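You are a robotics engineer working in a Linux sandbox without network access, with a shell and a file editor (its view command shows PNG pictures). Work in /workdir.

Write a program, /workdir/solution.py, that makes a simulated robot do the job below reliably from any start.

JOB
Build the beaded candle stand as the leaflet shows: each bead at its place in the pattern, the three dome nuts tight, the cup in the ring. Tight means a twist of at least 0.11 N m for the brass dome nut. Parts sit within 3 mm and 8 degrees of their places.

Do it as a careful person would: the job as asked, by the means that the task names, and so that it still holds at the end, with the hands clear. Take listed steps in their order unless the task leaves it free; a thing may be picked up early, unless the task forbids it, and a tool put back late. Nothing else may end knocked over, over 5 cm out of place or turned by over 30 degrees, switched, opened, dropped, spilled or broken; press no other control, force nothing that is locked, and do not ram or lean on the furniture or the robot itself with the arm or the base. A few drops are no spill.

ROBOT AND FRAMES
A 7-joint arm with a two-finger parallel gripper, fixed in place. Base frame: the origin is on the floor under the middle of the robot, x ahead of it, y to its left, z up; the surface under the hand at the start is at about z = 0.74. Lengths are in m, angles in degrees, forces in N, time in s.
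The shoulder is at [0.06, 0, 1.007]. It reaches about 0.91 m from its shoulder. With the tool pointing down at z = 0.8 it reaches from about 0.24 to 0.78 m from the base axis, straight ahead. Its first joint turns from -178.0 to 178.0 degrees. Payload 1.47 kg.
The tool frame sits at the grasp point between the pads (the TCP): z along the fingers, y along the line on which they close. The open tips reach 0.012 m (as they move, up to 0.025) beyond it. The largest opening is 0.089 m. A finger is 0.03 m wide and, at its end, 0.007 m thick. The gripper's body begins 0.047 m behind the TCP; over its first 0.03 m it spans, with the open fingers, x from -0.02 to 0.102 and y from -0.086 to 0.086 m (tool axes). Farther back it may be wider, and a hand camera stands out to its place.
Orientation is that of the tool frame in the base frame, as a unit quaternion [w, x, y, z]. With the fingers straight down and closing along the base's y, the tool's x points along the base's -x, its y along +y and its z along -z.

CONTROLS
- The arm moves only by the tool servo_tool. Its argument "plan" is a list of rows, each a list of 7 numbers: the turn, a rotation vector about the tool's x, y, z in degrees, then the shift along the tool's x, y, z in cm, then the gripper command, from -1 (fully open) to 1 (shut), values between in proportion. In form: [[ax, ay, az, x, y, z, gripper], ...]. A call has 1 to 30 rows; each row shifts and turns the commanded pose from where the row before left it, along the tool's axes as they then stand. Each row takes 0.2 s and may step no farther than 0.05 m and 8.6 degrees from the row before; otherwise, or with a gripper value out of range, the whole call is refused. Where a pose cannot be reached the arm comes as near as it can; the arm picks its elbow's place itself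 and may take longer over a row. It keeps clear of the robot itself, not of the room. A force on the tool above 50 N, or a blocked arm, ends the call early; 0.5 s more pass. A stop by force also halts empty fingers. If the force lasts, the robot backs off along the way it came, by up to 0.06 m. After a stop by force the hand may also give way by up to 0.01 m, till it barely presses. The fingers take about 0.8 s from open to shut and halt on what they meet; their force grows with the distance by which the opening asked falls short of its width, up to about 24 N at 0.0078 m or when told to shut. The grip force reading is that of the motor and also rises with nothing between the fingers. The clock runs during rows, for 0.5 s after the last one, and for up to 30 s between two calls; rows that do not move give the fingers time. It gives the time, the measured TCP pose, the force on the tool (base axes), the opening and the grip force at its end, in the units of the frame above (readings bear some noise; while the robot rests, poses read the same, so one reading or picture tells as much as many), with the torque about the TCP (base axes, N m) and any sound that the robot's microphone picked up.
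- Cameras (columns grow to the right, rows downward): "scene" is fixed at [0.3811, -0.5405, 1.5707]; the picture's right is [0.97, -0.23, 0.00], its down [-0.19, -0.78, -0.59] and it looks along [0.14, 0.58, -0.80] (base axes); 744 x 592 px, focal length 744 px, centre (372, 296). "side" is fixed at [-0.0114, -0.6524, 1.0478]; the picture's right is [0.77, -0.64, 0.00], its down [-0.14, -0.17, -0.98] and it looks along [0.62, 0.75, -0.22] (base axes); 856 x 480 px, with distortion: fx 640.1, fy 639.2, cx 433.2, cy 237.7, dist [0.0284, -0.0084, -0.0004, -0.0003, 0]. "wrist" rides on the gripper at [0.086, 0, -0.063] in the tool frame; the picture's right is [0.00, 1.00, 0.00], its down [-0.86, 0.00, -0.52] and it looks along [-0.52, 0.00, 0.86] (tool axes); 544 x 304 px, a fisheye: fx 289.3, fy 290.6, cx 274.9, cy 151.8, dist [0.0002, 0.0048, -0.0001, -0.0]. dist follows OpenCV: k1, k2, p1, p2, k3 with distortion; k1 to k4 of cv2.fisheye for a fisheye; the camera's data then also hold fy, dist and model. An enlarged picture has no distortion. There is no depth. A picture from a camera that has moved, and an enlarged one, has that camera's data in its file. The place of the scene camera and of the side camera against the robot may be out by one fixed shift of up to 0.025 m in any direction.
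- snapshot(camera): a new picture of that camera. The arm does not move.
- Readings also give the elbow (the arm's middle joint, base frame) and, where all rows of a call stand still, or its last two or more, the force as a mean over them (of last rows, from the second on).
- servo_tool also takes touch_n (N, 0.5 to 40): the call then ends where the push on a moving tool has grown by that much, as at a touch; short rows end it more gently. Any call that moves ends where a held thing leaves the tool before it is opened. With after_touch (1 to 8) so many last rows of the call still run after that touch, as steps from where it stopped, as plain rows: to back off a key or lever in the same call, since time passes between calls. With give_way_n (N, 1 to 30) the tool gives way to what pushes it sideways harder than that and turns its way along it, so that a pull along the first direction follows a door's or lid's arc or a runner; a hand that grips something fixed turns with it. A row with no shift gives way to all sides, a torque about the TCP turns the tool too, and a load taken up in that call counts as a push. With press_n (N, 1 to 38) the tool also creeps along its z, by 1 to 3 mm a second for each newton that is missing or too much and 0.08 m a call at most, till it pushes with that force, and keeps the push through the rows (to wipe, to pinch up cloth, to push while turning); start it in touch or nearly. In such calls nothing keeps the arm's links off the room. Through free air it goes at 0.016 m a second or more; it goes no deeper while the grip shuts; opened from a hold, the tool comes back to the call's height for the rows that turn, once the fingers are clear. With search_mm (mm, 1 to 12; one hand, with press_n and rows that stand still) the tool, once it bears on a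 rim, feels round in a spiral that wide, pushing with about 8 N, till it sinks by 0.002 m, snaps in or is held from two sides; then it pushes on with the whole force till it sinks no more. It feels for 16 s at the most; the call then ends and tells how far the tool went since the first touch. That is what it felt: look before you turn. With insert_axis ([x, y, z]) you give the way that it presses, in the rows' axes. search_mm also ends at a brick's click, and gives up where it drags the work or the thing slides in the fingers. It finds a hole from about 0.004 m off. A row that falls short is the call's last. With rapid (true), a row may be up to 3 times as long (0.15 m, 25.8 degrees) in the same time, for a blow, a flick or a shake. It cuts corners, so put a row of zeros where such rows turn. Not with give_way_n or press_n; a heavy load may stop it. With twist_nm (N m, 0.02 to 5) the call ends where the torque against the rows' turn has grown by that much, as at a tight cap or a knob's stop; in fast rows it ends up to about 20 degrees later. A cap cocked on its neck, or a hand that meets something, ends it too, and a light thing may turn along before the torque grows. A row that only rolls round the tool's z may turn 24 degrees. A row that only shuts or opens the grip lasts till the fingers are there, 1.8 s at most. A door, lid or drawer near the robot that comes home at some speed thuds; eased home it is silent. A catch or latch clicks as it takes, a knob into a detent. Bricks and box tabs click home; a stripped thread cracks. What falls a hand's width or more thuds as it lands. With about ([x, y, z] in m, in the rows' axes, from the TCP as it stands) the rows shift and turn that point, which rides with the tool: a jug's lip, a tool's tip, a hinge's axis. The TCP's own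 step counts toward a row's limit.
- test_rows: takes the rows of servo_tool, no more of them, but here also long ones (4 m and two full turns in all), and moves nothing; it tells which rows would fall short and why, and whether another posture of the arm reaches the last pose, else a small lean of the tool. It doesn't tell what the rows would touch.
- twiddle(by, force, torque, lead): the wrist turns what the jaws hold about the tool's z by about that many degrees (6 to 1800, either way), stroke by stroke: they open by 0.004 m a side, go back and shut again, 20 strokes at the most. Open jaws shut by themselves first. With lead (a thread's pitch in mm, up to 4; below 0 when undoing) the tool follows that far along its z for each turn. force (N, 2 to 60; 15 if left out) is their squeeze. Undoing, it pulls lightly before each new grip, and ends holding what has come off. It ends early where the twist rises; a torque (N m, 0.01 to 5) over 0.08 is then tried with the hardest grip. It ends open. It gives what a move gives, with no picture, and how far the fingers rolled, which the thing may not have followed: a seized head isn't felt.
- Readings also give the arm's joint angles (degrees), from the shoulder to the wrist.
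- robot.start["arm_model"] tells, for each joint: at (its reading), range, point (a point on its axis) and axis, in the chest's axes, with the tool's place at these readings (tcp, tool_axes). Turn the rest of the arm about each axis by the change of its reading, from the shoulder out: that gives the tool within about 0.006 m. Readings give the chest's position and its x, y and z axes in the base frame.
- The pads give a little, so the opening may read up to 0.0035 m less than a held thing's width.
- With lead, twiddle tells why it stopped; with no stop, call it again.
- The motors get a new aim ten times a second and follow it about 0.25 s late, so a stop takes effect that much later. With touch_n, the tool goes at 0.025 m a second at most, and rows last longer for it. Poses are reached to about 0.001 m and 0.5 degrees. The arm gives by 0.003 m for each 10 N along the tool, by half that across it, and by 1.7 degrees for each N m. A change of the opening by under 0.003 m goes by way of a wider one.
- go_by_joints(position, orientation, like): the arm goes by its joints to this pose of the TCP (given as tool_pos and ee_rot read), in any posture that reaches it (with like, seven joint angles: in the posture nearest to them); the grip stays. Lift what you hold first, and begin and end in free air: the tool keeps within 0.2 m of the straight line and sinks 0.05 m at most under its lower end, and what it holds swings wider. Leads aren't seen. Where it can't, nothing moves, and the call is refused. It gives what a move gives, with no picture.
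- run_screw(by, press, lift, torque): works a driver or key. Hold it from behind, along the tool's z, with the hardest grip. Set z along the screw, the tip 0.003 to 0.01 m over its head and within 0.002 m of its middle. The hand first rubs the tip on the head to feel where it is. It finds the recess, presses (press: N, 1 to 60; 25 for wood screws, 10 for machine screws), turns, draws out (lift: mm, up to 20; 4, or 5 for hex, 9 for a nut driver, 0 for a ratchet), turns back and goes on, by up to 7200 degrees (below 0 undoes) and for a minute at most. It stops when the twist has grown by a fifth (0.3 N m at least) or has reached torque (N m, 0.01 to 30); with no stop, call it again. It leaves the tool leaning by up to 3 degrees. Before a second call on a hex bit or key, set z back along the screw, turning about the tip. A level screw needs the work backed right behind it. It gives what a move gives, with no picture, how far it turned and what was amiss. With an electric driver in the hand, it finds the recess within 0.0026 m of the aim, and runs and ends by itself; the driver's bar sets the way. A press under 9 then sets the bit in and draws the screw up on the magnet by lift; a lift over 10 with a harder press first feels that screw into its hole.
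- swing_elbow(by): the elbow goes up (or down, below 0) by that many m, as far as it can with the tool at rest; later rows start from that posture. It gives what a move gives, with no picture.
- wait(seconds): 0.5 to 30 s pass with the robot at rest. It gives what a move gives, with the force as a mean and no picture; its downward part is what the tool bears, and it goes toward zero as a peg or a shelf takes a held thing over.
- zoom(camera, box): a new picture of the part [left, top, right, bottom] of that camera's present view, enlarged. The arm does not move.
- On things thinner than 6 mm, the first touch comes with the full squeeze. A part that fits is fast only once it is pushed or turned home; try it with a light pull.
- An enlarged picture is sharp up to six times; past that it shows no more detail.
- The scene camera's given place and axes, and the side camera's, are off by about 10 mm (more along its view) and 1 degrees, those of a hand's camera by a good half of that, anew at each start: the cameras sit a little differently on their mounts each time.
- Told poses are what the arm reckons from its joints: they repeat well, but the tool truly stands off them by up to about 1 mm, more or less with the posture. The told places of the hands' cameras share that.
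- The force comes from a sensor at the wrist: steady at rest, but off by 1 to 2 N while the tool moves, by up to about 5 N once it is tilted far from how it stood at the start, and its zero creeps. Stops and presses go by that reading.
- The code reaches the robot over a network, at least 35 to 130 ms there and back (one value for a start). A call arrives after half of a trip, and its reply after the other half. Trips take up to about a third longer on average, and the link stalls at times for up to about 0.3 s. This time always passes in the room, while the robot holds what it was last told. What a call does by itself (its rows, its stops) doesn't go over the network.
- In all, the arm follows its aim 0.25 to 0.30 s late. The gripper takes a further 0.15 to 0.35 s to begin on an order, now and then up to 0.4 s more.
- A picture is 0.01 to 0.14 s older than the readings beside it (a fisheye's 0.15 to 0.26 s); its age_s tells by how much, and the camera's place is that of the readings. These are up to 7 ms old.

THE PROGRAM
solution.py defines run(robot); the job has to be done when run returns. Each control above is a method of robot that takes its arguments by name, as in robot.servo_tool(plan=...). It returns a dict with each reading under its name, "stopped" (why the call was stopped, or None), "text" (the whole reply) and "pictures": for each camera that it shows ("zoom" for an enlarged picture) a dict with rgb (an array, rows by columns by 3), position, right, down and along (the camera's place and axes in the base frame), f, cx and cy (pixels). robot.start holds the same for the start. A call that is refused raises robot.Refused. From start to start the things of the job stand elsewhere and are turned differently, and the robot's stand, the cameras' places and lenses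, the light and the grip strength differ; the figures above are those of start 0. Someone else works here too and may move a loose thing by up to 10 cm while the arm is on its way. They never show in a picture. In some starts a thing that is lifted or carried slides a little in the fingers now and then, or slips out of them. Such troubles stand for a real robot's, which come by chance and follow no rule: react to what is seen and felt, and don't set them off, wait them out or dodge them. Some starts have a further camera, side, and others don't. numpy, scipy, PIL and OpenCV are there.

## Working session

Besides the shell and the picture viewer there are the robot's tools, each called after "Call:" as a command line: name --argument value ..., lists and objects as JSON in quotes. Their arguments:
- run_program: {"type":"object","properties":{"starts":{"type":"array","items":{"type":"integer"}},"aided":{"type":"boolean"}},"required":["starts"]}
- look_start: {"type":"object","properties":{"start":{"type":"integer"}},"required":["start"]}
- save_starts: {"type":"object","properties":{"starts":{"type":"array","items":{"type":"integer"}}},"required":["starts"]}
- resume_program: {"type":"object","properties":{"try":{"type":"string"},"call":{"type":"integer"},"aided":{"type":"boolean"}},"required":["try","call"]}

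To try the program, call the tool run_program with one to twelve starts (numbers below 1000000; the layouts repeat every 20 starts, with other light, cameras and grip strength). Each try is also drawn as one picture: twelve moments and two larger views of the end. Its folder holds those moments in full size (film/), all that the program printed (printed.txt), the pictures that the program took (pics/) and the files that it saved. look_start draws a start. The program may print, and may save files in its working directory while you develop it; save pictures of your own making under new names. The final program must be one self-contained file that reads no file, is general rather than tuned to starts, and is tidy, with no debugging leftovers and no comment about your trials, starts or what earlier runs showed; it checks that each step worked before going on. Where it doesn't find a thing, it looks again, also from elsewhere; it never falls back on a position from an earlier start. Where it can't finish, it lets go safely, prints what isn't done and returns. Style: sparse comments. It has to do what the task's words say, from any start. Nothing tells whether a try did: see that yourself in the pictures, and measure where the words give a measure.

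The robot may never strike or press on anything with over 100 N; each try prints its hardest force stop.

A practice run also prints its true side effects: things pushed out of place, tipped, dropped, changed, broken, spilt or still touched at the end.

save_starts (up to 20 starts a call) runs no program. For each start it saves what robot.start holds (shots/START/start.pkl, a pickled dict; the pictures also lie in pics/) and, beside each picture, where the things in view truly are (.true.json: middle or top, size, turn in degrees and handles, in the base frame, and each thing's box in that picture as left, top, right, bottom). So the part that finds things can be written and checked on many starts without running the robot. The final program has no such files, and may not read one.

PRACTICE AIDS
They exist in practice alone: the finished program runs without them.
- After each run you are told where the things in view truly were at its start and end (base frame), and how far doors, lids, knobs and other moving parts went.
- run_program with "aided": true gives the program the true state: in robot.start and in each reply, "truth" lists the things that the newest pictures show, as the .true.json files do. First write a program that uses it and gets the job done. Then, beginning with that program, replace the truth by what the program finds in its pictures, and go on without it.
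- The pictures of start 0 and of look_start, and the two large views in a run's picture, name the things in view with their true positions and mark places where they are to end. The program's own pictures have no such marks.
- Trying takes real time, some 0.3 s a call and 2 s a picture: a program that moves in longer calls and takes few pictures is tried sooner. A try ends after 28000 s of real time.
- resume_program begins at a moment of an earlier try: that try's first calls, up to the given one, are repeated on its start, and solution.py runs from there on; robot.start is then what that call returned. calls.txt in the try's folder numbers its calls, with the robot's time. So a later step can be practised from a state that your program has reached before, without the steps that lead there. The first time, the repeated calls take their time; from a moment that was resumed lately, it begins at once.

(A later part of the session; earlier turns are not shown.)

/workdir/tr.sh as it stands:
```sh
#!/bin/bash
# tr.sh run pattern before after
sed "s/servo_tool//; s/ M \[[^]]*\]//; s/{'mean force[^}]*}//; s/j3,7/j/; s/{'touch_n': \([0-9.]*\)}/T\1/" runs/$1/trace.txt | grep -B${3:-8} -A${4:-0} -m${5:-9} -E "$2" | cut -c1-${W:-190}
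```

```bash
cd /workdir && for s in 26 28 30 27; do W=175 ./tr.sh 014_start$s "out of reach" 2 0 1; done; echo; W=150 ./tr.sh 014_start23 "find_held.*cup" 0 7 2;  W=150 ./tr.sh 014_start27 "find_held.*cup" 0 9 1; echo;  W=230 ./tr.sh 014_start25 "shut on nothing" 8 14 1; grep -h "find_fitted.*cup" runs/014*/trace.txt | grep -v None | cut -c1-190
```

```text
110  8  t 131.9 [0.7082, 0.2302, 0.9312] phi 60.0 tilt -0.0 F [-0.2, 0.1, 0.4] gap 0.0496 0.1 j -7.5 -42.7  
111  5  t 133.5 [0.7234, 0.2371, 0.8298] phi 59.9 tilt -0.1 F [0.3, 0.0, -0.1] gap 0.0496 0.0 j -6.6 -42.5  
## brown bead on the back rod: the arm did not get there (out of reach)
   find_part (pic129, blue, [0.7142 0.2721 0.757 ]) -> [0.7143 0.2736 0.7555] lean 0.2 to -74 yaw 2.1 [0.98 0.97 0.  ]
130  2  t 173.2 [0.7126, 0.2681, 0.8307] phi -90.0 tilt -0.1 F [0.0, 0.1, 0.5] gap 0.0315 0.0 j -4.3 111.0  
## blue bead on the front right rod: the arm did not get there (out of reach)
260  23  t 378.7 [0.7244, 0.179, 0.9303] phi 169.8 tilt -0.0 F [0.0, -0.5, 0.2] gap 0.0496 0.1 j 45.2 -142.2  
261  5  t 380.4 [0.7415, 0.1848, 0.8305] phi 169.6 tilt -0.0 F [-0.2, -0.6, 0.1] gap 0.0496 0.1 j 42.0 -141.7  
## red bead on the front right rod: the arm did not get there (out of reach)
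443  5  t 750.8 [0.4999, -0.1413, 0.9306] phi 99.7 tilt 0.3 F [0.2, 0.4, -1.0] gap 0.0501 0.0 j -21.5 -117.5  
444  5  t 752.4 [0.5007, -0.1409, 0.8296] phi 100.4 tilt 0.3 F [-7.3, 2.7, 14.1] gap 0.0495 0.1 j -20.1 -123.1  
## dome nut on the front left rod: the arm did not get there (out of reach)

   find_held (pic507, cup, [-0.0001  0.      0.0254] lean 179.1 to -73 yaw -82.0) -> [-0.0012  0.0002  0.0259] lean 178.9 to -75 yaw -82.4 [0.64 0.87]
508  8  t 1212.3 [0.6084, -0.0202, 0.9034] phi -30.2 tilt -0.1 F [0.9, -0.4, -0.8] gap 0.0528 25.6 j -6.2 26.5  
509  7 T4.0 t 1213.8 [0.6086, -0.0206, 0.8995] phi -30.2 tilt -0.1 F [0.1, 0.0, 0.3] gap 0.0528 25.5 j -6.2 26.5 stopped in row 5: the force on the to
510  5 T6.0 t 1215.0 [0.6085, -0.0205, 0.8992] phi -30.2 tilt -0.1 F [-0.2, -0.2, 0.0] gap 0.0528 25.6 j -6.2 26.5 stopped in row 3: the force on the 
511  4  t 1216.4 [0.609, -0.0197, 0.9015] phi -29.7 tilt -0.1 F [0.4, 0.1, -0.7] gap 0.0528 25.7 j -6.1 26.1  
512  6 T4.0 t 1217.8 [0.6097, -0.0197, 0.8993] phi -29.7 tilt -0.1 F [0.6, 0.2, 0.3] gap 0.0528 24.9 j -6.1 26.1 stopped in row 4: the force on the to
513  5 T6.0 t 1219.0 [0.6095, -0.0198, 0.8992] phi -29.7 tilt -0.1 F [0.6, -0.1, 0.7] gap 0.0528 25.8 j -6.1 26.0 stopped in row 4: the force on the t
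514  4  t 1220.4 [0.6067, -0.0195, 0.9012] phi -30.2 tilt -0.0 F [0.5, -0.2, -0.6] gap 0.0528 25.8 j -6.2 26.6  
--
   find_held (pic554, cup, [0.0003 0.     0.0255] lean 179.2 to -156 yaw -88.9) -> [-0.0009  0.0002  0.0259] lean 178.7 to -100 yaw -89.0 [0.61 0.84]
555  8  t 1284.8 [0.6076, -0.0183, 0.9036] phi 30.3 tilt 0.2 F [0.6, -0.4, -0.6] gap 0.0522 25.8 j -11.6 -34.9  
556  7 T4.0 t 1286.2 [0.6079, -0.0189, 0.8996] phi 30.1 tilt 0.0 F [0.3, -0.4, -0.3] gap 0.0522 25.4 j -11.5 -35.1 stopped in row 4: the force on the 
557  5 T6.0 t 1287.6 [0.6077, -0.0191, 0.8984] phi 30.3 tilt -0.2 F [0.4, -0.4, 0.6] gap 0.0522 25.6 j -11.5 -35.2 stopped in row 4: the force on the 
558  4  t 1289.0 [0.6077, -0.0175, 0.9005] phi 29.5 tilt -0.2 F [0.5, -0.2, -0.7] gap 0.0522 25.4 j -11.5 -34.5  
559  6 T4.0 t 1290.1 [0.6077, -0.0177, 0.8988] phi 29.5 tilt -0.1 F [0.4, -0.4, 0.3] gap 0.0522 25.0 j -11.4 -34.5 stopped in row 3: the force on the 
560  5 T6.0 t 1291.4 [0.6081, -0.0181, 0.8986] phi 29.5 tilt 0.0 F [0.4, -0.5, 0.5] gap 0.0522 26.5 j -11.3 -34.8 stopped in row 4: the force on the t
561  4  t 1292.8 [0.6061, -0.0189, 0.8999] phi 30.1 tilt 0.3 F [0.2, -0.4, -0.7] gap 0.0522 25.5 j -11.4 -34.7  
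   find_held (pic694, cup, [0.0002 0.     0.0258] lean 179.2 to -139 yaw 61.2) -> [-0.0015  0.0002  0.026 ] lean 179.1 to -54 yaw 60.9 [0.64 0.83]
695  8  t 1385.2 [0.6077, -0.1205, 0.9038] phi -29.5 tilt -0.1 F [-0.4, 0.7, -1.2] gap 0.0528 27.6 j -2.6 16.2  
696  7 T4.0 t 1386.7 [0.6075, -0.1207, 0.8987] phi -29.5 tilt 0.0 F [-1.2, 1.2, -0.7] gap 0.0528 28.0 j -2.6 16.2 stopped in row 5: the force on the t
697  5 T6.0 t 1387.9 [0.6075, -0.1207, 0.8987] phi -29.5 tilt -0.1 F [-1.0, 1.0, -0.4] gap 0.0528 26.9 j -2.6 16.2 stopped in row 3: the force on the 
698  4  t 1389.3 [0.6095, -0.1207, 0.9008] phi -29.0 tilt 0.0 F [-0.2, 0.7, -1.3] gap 0.0528 27.8 j -2.6 16.2  
699  6 T4.0 t 1390.4 [0.6097, -0.1208, 0.8998] phi -29.0 tilt -0.1 F [-0.4, 0.6, -0.2] gap 0.0528 27.6 j -2.6 16.2 stopped in row 3: the force on the 
700  5 T6.0 t 1391.7 [0.6106, -0.121, 0.9001] phi -29.0 tilt -0.3 F [-0.5, 0.6, -0.1] gap 0.0528 27.8 j -2.6 16.0 stopped in row 4: the force on the t
701  5  t 1393.3 [0.6069, -0.1199, 0.9022] phi -29.4 tilt 0.2 F [-0.3, 0.6, -1.2] gap 0.0528 27.5 j -2.6 16.4  
702  6 T4.0 t 1395.4 [0.6063, -0.12, 0.8878] phi -29.5 tilt 0.3 F [0.1, 0.6, -0.2] gap 0.0528 27.2 j -2.6 16.3 stopped in row 6: the force on the tool
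703  1  t 1396.7 [0.6063, -0.12, 0.8878] phi -29.5 tilt 0.3 F [-0.3, 0.7, -0.4] gap 0.0633 0.0 j -2.6 16.3  

401  5  t 571.1 [0.4143, -0.15, 0.9302] phi -90.3 tilt -0.1 F [-0.5, -0.2, -0.7] gap 0.0204 20.7 j -14.9 71.0  
402  7  t 573.0 [0.5816, -0.1143, 0.93] phi -60.0 tilt 0.1 F [-0.2, -0.6, -0.7] gap 0.0204 20.3 j -10.8 45.5  
403  3  t 574.2 [0.5811, -0.1135, 0.9101] phi -60.0 tilt 0.1 F [-0.1, -0.5, -0.9] gap 0.0204 20.5 j -10.7 45.3  
   find_tip (pic404, [ 0.5811 -0.114   0.865 ], 0.00799999999999998) -> [ 0.581  -0.1142  0.865 ] [0.82]
   find_held (pic404, nut, [0.     0.     0.0188] lean 179.9 to 67 yaw -85.6) -> [-0.0018 -0.0003  0.0188] lean 179.9 to 67 yaw -85.6 [0.8]
405  5  t 575.9 [0.5821, -0.1159, 0.8968] phi -60.0 tilt 0.1 F [-0.2, -0.5, -0.7] gap 0.0204 21.3 j -10.7 44.9  
406  11 T4.0 t 578.7 [0.5814, -0.1159, 0.8905] phi -60.0 tilt 0.1 F [-0.5, -0.8, 2.1] gap 0.0204 20.7 j -10.6 44.8  
407 twiddle 0 {'by': 1080, 'lead': 0.8, 'torque': 0.16} t 645.8 [0.58, -0.1144, 0.8945] phi 163.6 tilt 0.6 F [0.0, -0.4, -0.8] gap 0.0316 0.0 j -32.1 175.1  
408 twiddle 0 {'by': 1080, 'lead': 0.8, 'torque': 0.16} t 685.3 [0.5819, -0.1151, 0.8966] phi 3.1 tilt 0.1 F [0.6, -0.3, 0.2] gap 0.0139 20.0 j -5.7 -17.7 the grip shut on nothing 
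## dome nut on the front right rod: the nut did not get tight (the grip shut on nothing)
409  1  t 686.7 [0.5818, -0.1152, 0.9295] phi 3.1 tilt 0.2 F [0.0, -0.2, -0.7] gap 0.0137 0.0 j -5.9 -16.8  
410  14  t 690.1 [0.6067, -0.0488, 0.9498] phi 89.8 tilt 0.2 F [-0.3, 0.0, -0.6] gap 0.0137 0.0 j 5.8 -93.7  
   find_stand  -> [ 0.6044 -0.0703  0.74  ] lean 0.0 to 7 yaw -1.1 [0.53 0.   0.   0.   0.81]
412  4  t 691.7 [0.577, -0.0948, 0.9297] phi 89.8 tilt 0.2 F [0.3, -0.1, -0.8] gap 0.0137 0.1 j 3.9 -99.5  
   find_fitted (pic413, nut, [ 0.5775 -0.1148  0.8685] lean 0.0 to 7 yaw -1.1) -> [ 0.5763 -0.1169  0.8679] lean 0.1 to 162 yaw -22.6 [0.57]
414  21  t 696.6 [0.5769, -0.1173, 0.93] phi -61.1 tilt 0.2 F [0.0, -0.1, -0.5] gap 0.0295 0.0 j -11.1 45.9  
415  3  t 697.8 [0.5761, -0.1172, 0.9115] phi -60.9 tilt 0.2 F [-0.2, -0.2, -0.6] gap 0.0295 0.1 j -11.0 45.6  
416  1 T4.0 t 699.3 [0.5764, -0.1172, 0.8867] phi -60.9 tilt 0.2 F [-0.3, -0.2, -0.5] gap 0.0295 0.1 j -10.9 45.2  
417 twiddle 0 {'by': 1080, 'lead': 0.8, 'torque': 0.16} t 761.7 [0.5764, -0.1152, 0.884] phi 162.4 tilt -0.5 F [-0.4, -0.2, -0.7] gap 0.0319 0.1 j -33.7 175.4  
418 twiddle 0 {'by': 1080, 'lead': 0.8, 'torque': 0.16} t 825.6 [0.5759, -0.115, 0.8826] phi -59.7 tilt 0.4 F [0.1, -0.2, -1.1] gap 0.0319 0.0 j -12.5 43.7 the twist at the wrist rose to the torque asked for 
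419  2  t 826.6 [0.5759, -0.115, 0.9302] phi -59.7 tilt 0.4 F [0.2, -0.5, -0.8] gap 0.0319 0.1 j -12.8 44.5  
420  3  t 827.8 [0.5875, -0.1316, 0.9295] phi -59.7 tilt -0.1 F [0.1, -0.4, -0.7] gap 0.0319 0.0 j -13.3 42.9  
   find_fitted (pic421, nut, [ 0.5775 -0.1148  0.866 ] lean 0.0 to 7 yaw -1.1) -> [ 0.5752 -0.1139  0.866 ] lean 0.2 to -119 yaw 32.4 [0.8]
   find_fitted (pic661, cup, [ 0.6069 -0.0198  0.8625] lean 0.0 to 105 yaw -0.3) -> [ 0.6074 -0.0186  0.8635] lean 0.9 to -150 yaw 3.8 [0.59 0.83]
   find_fitted (pic621, cup, [ 0.6061 -0.1205  0.8625] lean 0.0 to 123 yaw -0.7) -> [ 0.6064 -0.1203  0.8629] lean 0.8 to -138 yaw -0.2 [0.58 0.83]
   find_fitted (pic542, cup, [ 0.6044 -0.0701  0.8625] lean 0.0 to 55 yaw -3.3) -> [ 0.606  -0.0693  0.864 ] lean 0.1 to 108 yaw -6.1 [0.79 0.94]
   find_fitted (pic706, cup, [ 0.6058 -0.1203  0.8625] lean 0.0 to -85 yaw 0.7) -> [ 0.6079 -0.1206  0.8644] lean 0.1 to -73 yaw -2.1 [0.83 0.99]
   find_fitted (pic588, cup, [ 0.6572 -0.0203  0.8625] lean 0.0 to 86 yaw -1.3) -> [ 0.658  -0.0191  0.8645] lean 0.3 to 123 yaw -9.4 [0.81 0.96]
```

```bash
cd /workdir && wc -l src/*.py && cat src/a_model.py src/c_arm.py
```

```text
  141 src/a_model.py
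  481 src/b_vision.py
  196 src/c_arm.py
  185 src/d_plan.py
  432 src/e_job.py
  111 src/z_dev.py
 1546 total
"""Builds the beaded candle stand: beads layer by layer, ring, dome nuts, cup."""
from collections import namedtuple
from functools import partial

import cv2
import numpy as np
from scipy.optimize import least_squares
from scipy.spatial.transform import Rotation

# The leaflet's steps 2 to 6, for the front right, front left and back rod.
PATTERN = (
    ("brown", "brown", "brown"),
    ("blue", "yellow", "red"),
    ("yellow", "red", "blue"),
    ("red", "blue", "yellow"),
    ("white", "white", "white"),
)
ROD_ANGLES = (-120, 120, 0)

MM = 0.001
UP = np.array([0.0, 0.0, 1.0])
TABLE_Z = 0.74
FELT_Z = TABLE_Z + 8 * MM
RIM_Z = TABLE_Z + 12 * MM
BASE_RADIUS, BASE_HEIGHT = 75 * MM, 19 * MM
ROD_CIRCLE, ROD_TOP = 52 * MM, 125 * MM
RING_BORE = 24 * MM
CUP_FOOT = 11.3 * MM


class Failure(Exception):
    """A step that could not be done."""


class Pose(namedtuple("Pose", "p R")):
    def __call__(self, points):
        return np.asarray(points) @ self.R.T + self.p

    def __matmul__(self, other):
        return Pose(self(other.p), self.R @ other.R)

    def inverse(self):
        return Pose(-self.p @ self.R, self.R.T)

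    def shifted(self, by):
        return Pose(self.p + by, self.R)


def turn(axis, degrees):
    return Rotation.from_euler(axis, degrees, degrees=True).as_matrix()


def rotation(vector):
    return cv2.Rodrigues(np.array(vector, float))[0]


def rotation_vector(R):
    return Rotation.from_matrix(R).as_rotvec()


def unit(v):
    return v / np.linalg.norm(v, axis=-1, keepdims=True)


def flat(v):
    return np.linalg.norm(np.asarray(v)[..., :2], axis=-1)


def at_height(p, z):
    return np.array([p[0], p[1], z])


def heading(v):
    return np.degrees(np.arctan2(v[1], v[0]))


def lean(R):
    return np.degrees(np.arccos(np.clip(R[2, 2], -1, 1)))


def wrap(angle, period=360):
    return (angle + period / 2) % period - period / 2


def circle(radius, z=0.0, n=48):
    a = np.arange(n) * 2 * np.pi / n
    return np.c_[radius * np.cos(a), radius * np.sin(a), np.full(n, z)]


def lathe(profile_mm, n=48):
    return np.concatenate([circle(r * MM, z * MM, n) for r, z in profile_mm])


RODS = np.array([turn("z", a) @ [ROD_CIRCLE, 0, 0] for a in ROD_ANGLES])

# A convex piece whose outline shows as an edge. face is +-1 for a circle on a top or bottom face.
Piece = namedtuple("Piece", "points colour face", defaults=(0,))
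# depth: how far below the part's middle the finger tips go.
Kind = namedtuple("Kind", "radius half depth colour pieces")


def bead_kind(colour, profile, n=48):
    body = lathe(profile + [(r, -z) for r, z in profile], n)
    pieces = [Piece(body, colour)]
    for face in (1, -1):
        pieces.append(Piece(lathe([(2.95, 8.25 * face)]), "hole", face))
        if colour == "white":
            pieces.append(Piece(lathe([(profile[-1][0], 9 * face)], n), "edge", face))
    return Kind(11.5 * MM, 9 * MM, 6.8 * MM, colour, pieces)


BALL = [(np.sqrt(11.5 ** 2 - z ** 2), z) for z in np.linspace(0, 9, 9)]
DOME_NUT = [(10.4, -9), (10.3, 0), (7.7, 3), (6.7, 5), (4.9, 7), (3, 8.4), (0.5, 9)]
KINDS = {
    "red": bead_kind("red", BALL),
    "blue": bead_kind("blue", BALL),
    "yellow": bead_kind("gold", BALL),
    "green": bead_kind("green", BALL),
    "brown": bead_kind("brown", [(11.6, 6.0), (8.6, 9)]),
    "white": bead_kind("white", [(11.6, 4.05), (7.05, 9)], 12),
    "nut": Kind(10.5 * MM, 9 * MM, 6.8 * MM, "gold", [Piece(lathe(DOME_NUT), "gold")]),
    "cup": Kind(26.3 * MM, 16.8 * MM, -4 * MM, "gold",
                [Piece(lathe([(23, -16.8), (26.2, -5.5), (26.2, 16.8)], 72), "gold"),
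                 Piece(lathe([(26.2, 16.8)], 72), "edge", 1)]),
    "ring": Kind(66 * MM, 4 * MM, 10 * MM, "brown",
                 [Piece(lathe([(65.5, -4), (66, -3.5), (66, 3.5), (65.5, 4)], 120), "brown"),
                  Piece(circle(RING_BORE, 4 * MM), "edge", 1)]
                 + [Piece(rod + circle(3.33 * MM, 4 * MM), "hole", 1) for rod in RODS]),
}
BEADS = ("red", "blue", "yellow", "green", "brown", "white")
BASE = Piece(lathe([(74.8, 0), (74.8, 18), (73.8, 19)], 120), "grey")


def rod_piece(length, at=np.zeros(3)):
    """The free end of a rod, with its tip at the given place."""
    return Piece(at + lathe([(2.4, -length / MM), (2.48, -1.4), (1.5, 0)], 24), "gold")


def lowest_point(kind, R):
    """How far a part so turned reaches below its middle."""
    return -(KINDS[kind].pieces[0].points @ R[2]).min()


# ---------------------------------------------------------------- arm and hand camera

SHOULDER = np.array([0.06, 0.0, 1.007])
UPPER_ARM, FOREARM, FOREARM_KINK = 0.2977, 0.3512, np.radians(12.7)
WRIST_OFFSET, WRIST_TO_TCP = 0.076, 0.247
STRETCH_LIMIT, ROLL_LIMIT, LEAST_BEND = 0.632, 160, 18
WIDEST_GAP = 89 * MM
TRAVEL_Z = TABLE_Z + ROD_TOP + 65 * MM


class Aim(namedtuple("Aim", "p phi tilt", defaults=(0,))):
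    """A pose of the hand. phi heads toward its camera, and a tilt above 0 lowers the camera."""

    @property
    def pose(self):
        return Pose(np.asarray(self.p, float), orientation(self.phi, self.tilt))

    def shifted(self, by):
        return self._replace(p=self.p + by)


def orientation(phi, tilt=0):
    return turn("z", phi) @ turn("y", tilt) * [1, -1, -1]


def aim_point(local, target, phi, tilt=0):
    """The aim that brings a point of the hand to a target."""
    return Aim(target - orientation(phi, tilt) @ local, phi, tilt)


def bearing(p):
    return heading(p - SHOULDER)


def headings(p, step=10, through=0):
    """The hand's headings that the wrist allows over a place, in steps through the given one."""
    options = through + step * np.arange(-540 // step, 540 // step + 1)
    return options[np.abs(options - bearing(p)) <= ROLL_LIMIT]


def finger_reach(gap):
    return 25 * MM - 13 * MM * ((gap - 14 * MM) / (75 * MM)) ** 2


def posture(aim):
    """With the elbow up: the distance from shoulder to wrist, the wrist's bend and its roll."""
    p, R = aim.pose
    hinge = np.cross(UP, unit(at_height(p - SHOULDER, 0)))
    for _ in range(3):
        outward = np.cross(R[:, 2], hinge)
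        wrist = p - WRIST_TO_TCP * R[:, 2] - WRIST_OFFSET * outward - SHOULDER
        stretch = np.linalg.norm(wrist)
        cosine = (stretch ** 2 + FOREARM ** 2 - UPPER_ARM ** 2) / (2 * stretch * FOREARM)
        dip = np.arccos(min(cosine, 1)) + FOREARM_KINK - np.arcsin(wrist[2] / stretch)
        forearm = np.cos(dip) * unit(at_height(wrist, 0)) - np.sin(dip) * UP
        hinge = unit(np.cross(forearm, R[:, 2]))
    return stretch, np.degrees(np.arccos(forearm @ R[:, 2])), -heading(outward @ R)


def reachable(aim):
    stretch, bend, roll = posture(aim)
    plain = bearing(aim.p) - aim.phi
    extra = wrap(roll - plain)
    return (0.15 < stretch < STRETCH_LIMIT and bend > LEAST_BEND
            and abs(extra) < 70 and abs(plain + extra) <= ROLL_LIMIT + 1)


def drawn_in(aim):
    """The aim, brought toward the shoulder as far as the arm's reach needs."""
    while posture(aim)[0] > STRETCH_LIMIT + 3 * MM and flat(aim.p - SHOULDER) > 0.3:
        aim = aim.shifted(-2 * MM * unit(at_height(aim.p - SHOULDER, 0)))
    return aim


def raised(aim, z=TRAVEL_Z):
    return drawn_in(aim._replace(p=at_height(aim.p, max(aim.p[2], z))))


class Arm:
    def __init__(self, robot):
        self.robot = robot
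        self.opening = WIDEST_GAP
        self.sync(robot.start)

    @property
    def pose(self):
        w, x, y, z = self.reply["ee_rot"]
        return Pose(np.array(self.reply["tool_pos"]), Rotation.from_quat([x, y, z, w]).as_matrix())

    @property
    def gap(self):
        return self.reply["finger_gap"]

    @property
    def force(self):
        return np.array(self.reply["ft_force"])

    def sync(self, reply):
        """Goes on from the measured pose, as the robot does after a stop."""
        self.reply = reply
        self.commanded = p, R = self.pose
        plain = bearing(p) - reply["joint angles"][6]
        self.aim = Aim(p, plain + wrap(heading(R[:, 0]) - plain), -np.degrees(np.arcsin(R[2, 0])))

    def move(self, aim, step=None, rest=0, **options):
        """Goes straight to an aim and rests for so many rows. Tells whether it got there."""
        start = self.aim
        step = step or (40 * MM if self.opening else 25 * MM)
        swing = np.hypot(aim.phi - start.phi, aim.tilt - start.tilt)
        count = int(max(np.linalg.norm(aim.p - start.p) / step, swing / 7.5)) + 1
        grip = 1 - 2 * self.opening / WIDEST_GAP
        rows, path = [], []
        for share in np.arange(1, count + 1) / count:
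            goal = drawn_in(Aim(*(a + share * (b - a) for a, b in zip(start, aim)))).pose
            change = self.commanded.inverse() @ goal
            row = np.r_[np.degrees(rotation_vector(change.R)), 100 * change.p, grip].round(2)
            self.commanded = self.commanded @ Pose(row[3:6] / 100, rotation(np.radians(row[:3])))
            rows.append(row.tolist())
            path.append(goal.p)
        rows += [[0.0] * 6 + rows[-1][6:]] * rest
        path += path[-1:] * rest
        for first in range(0, len(rows), 30):
            self.reply = self.robot.servo_tool(plan=rows[first:first + 30], **options)
            if self.reply["stopped"] or np.linalg.norm(self.pose.p - path[first:first + 30][-1]) > 6 * MM:
                self.sync(self.reply)
                return False
        self.aim = drawn_in(aim)
        return np.linalg.norm(self.aim.p - aim.p) < MM

    def go(self, aim, **options):
        if not self.move(aim, **options):
            raise Failure(f"the arm did not get there ({self.reply['stopped'] or 'out of reach'})")
        # Rows are relative, so the reckoned pose is kept near the measured one.
        error = self.commanded.inverse() @ self.pose
        self.commanded = self.commanded @ Pose(0.4 * error.p, rotation(0.3 * rotation_vector(error.R)))

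    def rise(self):
        high = raised(self.aim)
        if high.p[2] > self.aim.p[2] + 2 * MM:
            self.go(high)

    def travel(self, aim):
        """Goes to an aim over everything on the table, and comes to rest."""
        self.rise()
        high = raised(aim)
        if np.linalg.norm(high.p - aim.p) > 2 * MM:
            self.go(high)
        self.go(aim, rest=2)

    def grip(self, opening):
        self.opening = opening
        self.go(self.aim)

    def twisted(self):
        """The elbow wanders as the arm works, until a joint would come to its end."""
        return abs(self.reply["joint angles"][2]) > 35

    def reset_posture(self, aim):
        self.move(raised(self.aim, aim.p[2]))
        x, y, z, w = Rotation.from_matrix(aim.pose.R).as_quat().tolist()
        self.sync(self.robot.go_by_joints(position=aim.p.tolist(), orientation=[w, x, y, z],
                                          like=[0, -10, 0, 105, 0, 85, -aim.phi]))


def camera_pose(picture):
    axes = np.array([picture["right"], picture["down"], picture["along"]]).T
    return Pose(np.array(picture["position"]), Rotation.from_matrix(axes).as_matrix())


class Eye:
    def __init__(self, robot, arm):
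        self.robot, self.arm = robot, arm
        picture = robot.snapshot(camera="wrist")["pictures"]["wrist"]
        self.f, self.centre = picture["f"], np.array([picture["cx"], picture["cy"]])
        self.size = np.array(picture["rgb"].shape[1::-1])
        self.told = self.mount = arm.pose.inverse() @ camera_pose(picture)
        self.gain = np.ones(3)

    def zoom(self, middle, half):
        half = np.minimum(half, self.size / 2)
        middle = np.clip(middle, half, self.size - half)
        box = np.r_[middle - half, middle + half].round().astype(int).tolist()
        picture = self.robot.zoom(camera="wrist", box=box)["pictures"]["zoom"]
        # The camera's axes are told with more digits than the tool's.
        hand = Pose(self.arm.pose.p, camera_pose(picture).R @ self.told.R.T)
        return View(picture, hand, self.mount, self.gain)

    def wide(self):
        return self.zoom(self.centre, 0.57 * self.f)

    def look(self, target, radius):
        c = (self.arm.pose @ self.mount).inverse()(target)
        middle = self.centre + self.f * np.arctan2(flat(c), c[2]) * c[:2] / max(flat(c), 1e-9)
        return self.zoom(middle, np.clip(self.f * radius / np.linalg.norm(c), 30, 0.57 * self.f))
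```

```bash
cd /workdir && cat src/d_plan.py
```

```text
# ---------------------------------------------------------------- room for the hand

FINGER_HALF_WIDTH = 16 * MM
JAW_SLACK = 4.5 * MM
TIP_MARGIN, LEAST_DEPTH = 2.2 * MM, 3.2 * MM
UPRIGHT = 12

Grasp = namedtuple("Grasp", "aim width")


def hand_boxes(gap):
    """The hand as boxes in mm: least and most x, least and most |y|, height over the tips."""
    g = gap / MM / 2
    return MM * np.array([
        [-16, 16, g, g + 7, 0, 45],
        [-8, 8, g, g + 14, 8, 45],
        [-19, 19, g, g + 19, 36, 60],
        [-20, 20, g, g + 38, 50, 72],
        [-20, 20, g, min(g + 56, 88), 58, 110],
        [-28, 60, -1, 54, 70, 110],
        [60, 120, -1, 30, 76, 150],
        [-62, 60, -1, 54, 100, 240],
        [-125, 125, -1, 125, 210, 350]])


def clearance(aim, gap, points):
    x, y, z = aim.pose.inverse()(points).T
    local = np.array([x, np.abs(y), finger_reach(gap) - z])
    boxes = hand_boxes(gap)[:, :, None]
    outside = np.maximum(boxes[:, ::2] - local, local - boxes[:, 1::2])
    return (np.linalg.norm(np.maximum(outside, 0), axis=1) + np.minimum(outside.max(1), 0)).min()


def line(a, b, step):
    return np.linspace(a, b, int(np.linalg.norm(np.subtract(b, a)) / step) + 2)


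class Table:
    """What is known of the things on the table."""

    def __init__(self):
        self.stand = None
        self.trays = []
        self.loose = []
        self.fitted = []

    def floor(self, p):
        if flat(p - self.stand.p) < BASE_RADIUS:
            return TABLE_Z + BASE_HEIGHT
        on_tray = any((np.abs(pose.inverse()(p)[:2]) < half).all() for pose, half in self.trays)
        return FELT_Z if on_tray else TABLE_Z

    def forget(self, p, within=15 * MM):
        self.loose = [t for t in self.loose if flat(t.p - p) > within]

    def note(self, kind, p):
        self.forget(p)
        self.loose.append(Thing(kind, p))

    def bounds(self):
        """The least and the most x and y of the trays and the stand."""
        corners = [pose(np.c_[half * [[1, 1], [1, -1], [-1, 1], [-1, -1]], np.zeros(4)])
                   for pose, half in self.trays]
        corners = np.concatenate(corners + [self.stand(circle(2 * BASE_RADIUS))])
        return corners.min(0), corners.max(0)

    def remoteness(self, p):
        """How far a place is beside or behind the trays, where leaflets and other kits are."""
        low, high = self.bounds()
        return max(p[0] - high[0], min(max(low[1] - p[1], p[1] - high[1]), p[0] - low[0] + 0.05), 0)

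    def trespass(self, aim, gap):
        """A cost for reaching toward the leaflet that leans behind the trays, or beside them."""
        corners = hand_boxes(gap)[:, [[0, 3, 4], [1, 3, 4]]].reshape(-1, 3)
        corners = np.r_[corners * [1, 1, -1], corners * [1, -1, -1]] + finger_reach(gap) * UP
        x, y, h = (aim.pose(corners) - TABLE_Z * UP).T
        low, high = self.bounds()
        behind = (x - high[0] - 12 * MM - 0.55 * h).max()
        beside = (np.maximum(low[1] - y, y - high[1]) - 40 * MM - 0.2 * h).max()
        return (4 * max(behind, 0) + 0.15 * max(beside, 0)) / MM

    def cheapest(self, options, gap, obstacles):
        """Of (cost, aim) pairs, the aim that is best once the room for the hand is counted in."""
        best, least = None, np.inf
        for cost, aim in sorted(options, key=lambda option: option[0]):
            if cost >= least:
                break
            room = clearance(aim, gap, obstacles) / MM if reachable(aim) else -1
            if room > 0:
                cost += 40 * ramp(room, 3.5, 0) + 4 * ramp(room, 12, 3.5) + self.trespass(aim, gap)
                if cost < least:
                    best, least = aim, cost
        return best

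    def obstacles(self, around, skip=True):
        """Points on everything near a place; with skip, not on the part that lies there."""
        points = [self.stand(lathe([(75, 10), (75, 19)], 120))]
        column = lathe([(12, z) for z in np.linspace(25, ROD_TOP / MM + 12, 12)], 10)
        points += [self.stand(rod + column) for rod in RODS]
        for pose, half in self.trays:
            for size in (half, half + 5 * MM):
                corners = np.c_[size * [[1, 1], [1, -1], [-1, -1], [-1, 1]], np.zeros(4)]
                points += [pose(line(corners[i - 1], corners[i], 4 * MM)) for i in range(4)]
        for kind, p in self.loose:
            if kind == "ring":
                battens = [line([-0.076, y, -0.004], [0.076, y, -0.004], 4 * MM)
                           for y in (-0.046, -0.038, 0.038, 0.046)]
                points.append(p + np.concatenate(battens))
            if not (skip and flat(p - around) < 12 * MM):
                r, h = KINDS[kind].radius / MM, KINDS[kind].half / MM
                rounded = [(r, -4), (r, 5), (8, h + 1), (0, h + 2)]
                points.append(p + lathe(rounded if r < 15 else [(r, 0), (r, h)], int(2 * r)))
        points = np.concatenate(points)
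        return points[flat(points - around) < 0.45]

    def grasp(self, kind, part, phi_now):
        """The best way to take a bead, a nut or the cup, or None."""
        k = KINDS[kind]
        width = 2 * k.radius
        upright = lean(part.R) < UPRIGHT
        height = lowest_point(kind, part.R) - TIP_MARGIN
        options = []
        for tilt in range(-40, 26, 5):
            sine, cosine = np.sin(np.radians(tilt)), np.cos(np.radians(tilt))
            for phi in headings(part.p, through=0 if upright else heading(part.R[:, 2])):
                cost = 0.01 * abs(phi - phi_now) + 0.15 * abs(tilt)
                if upright:
                    cost += 12 * (tilt != 0)
                else:
                    cost += 0.6 * righting_tilt(kind, part.R[:, 2] @ orientation(phi, tilt))[1]
                for shift in np.array([0, 4, -4, 8, -8]) * MM:
                    deepest = (height - FINGER_HALF_WIDTH * abs(sine) + shift * sine) / cosine
                    for depth in min(k.depth, deepest) - np.array([0, 3.4]) * MM:
                        if depth >= min(LEAST_DEPTH, k.depth):
                            local = [shift, 0, finger_reach(width) - depth]
                            options.append((cost + (0.8 * abs(shift) + 2 * (k.depth - depth)) / MM,
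                                            aim_point(local, part.p, phi, tilt)))
        aim = self.cheapest(options, width + 2 * JAW_SLACK, self.obstacles(part.p))
        return aim and Grasp(aim, width)

    def ring_grasp(self, ring, phi_now):
        """One finger goes into the ring's bore, the other outside its rim."""
        k = KINDS["ring"]
        inner = np.sqrt(RING_BORE ** 2 - (15 * MM) ** 2)
        width = k.radius - inner
        options = []
        for phi in headings(ring.p):
            for side in (1, -1):
                for depth in np.minimum([7 * MM, 3 * MM], ring.p[2] - self.floor(ring.p) - 1.5 * MM):
                    local = [0, side * (k.radius + inner) / 2, finger_reach(width) - depth]
                    aim = aim_point(local, ring.p, phi)
                    from_hole = abs(wrap(heading(aim.p - ring.p) - heading(ring.R[:, 0]), 120))
                    swing = wrap(heading(self.stand.R[:, 0]) - heading(ring.R[:, 0]), 120)
                    if reachable(aim_point(local, self.stand.p + ROD_TOP * UP, phi + swing)):
                        options.append((0.002 * abs(phi - phi_now) - 0.1 * from_hole - depth / MM, aim))
        aim = self.cheapest(options, width + 2 * JAW_SLACK, self.obstacles(ring.p))
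        return aim and Grasp(aim, width)

    def put_down(self, kind, held, hand, gap):
        """An aim that sets the held part on a free spot of the table, as upright as may be."""
        tilt = righting_tilt(kind, held.R[:, 2])[0]
        down = -orientation(0, tilt)[2]
        tips = FINGER_HALF_WIDTH * abs(down[0]) + finger_reach(gap) * down[2] - held.p @ down
        height = max(lowest_point(kind, orientation(0, tilt) @ held.R) + 0.5 * MM, tips + TIP_MARGIN)
        obstacles = self.obstacles(np.array([0.5, 0.0, TABLE_Z]), skip=False)
        options = []
        for x in np.arange(0.38, 0.56, 0.02):
            for y in np.arange(-0.24, 0.25, 0.02):
                spot = np.array([x, y, TABLE_Z + height])
                room = flat(obstacles - spot).min()
                if room > KINDS[kind].radius + 0.03 and self.floor(spot) == TABLE_Z:
                    cost = 10 * flat(spot - hand.p) - 200 * min(room, 0.075)
                    options += [(cost + 0.01 * abs(phi - hand.phi), aim_point(held.p, spot, phi, tilt))
                                for phi in headings(spot, 20)]
        return self.cheapest(options, gap + 2 * JAW_SLACK, obstacles)


def righting_tilt(kind, axis):
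    """The hand's tilt that best stands up a part with this axis in the hand, and the lean left."""
    tilts = np.arange(-52, 26)
    up = -axis[0] * np.sin(np.radians(tilts)) - axis[2] * np.cos(np.radians(tilts))
    up = np.abs(up) if kind in BEADS else up
    return tilts[up.argmax()], np.degrees(np.arccos(min(up.max(), 1)))
```

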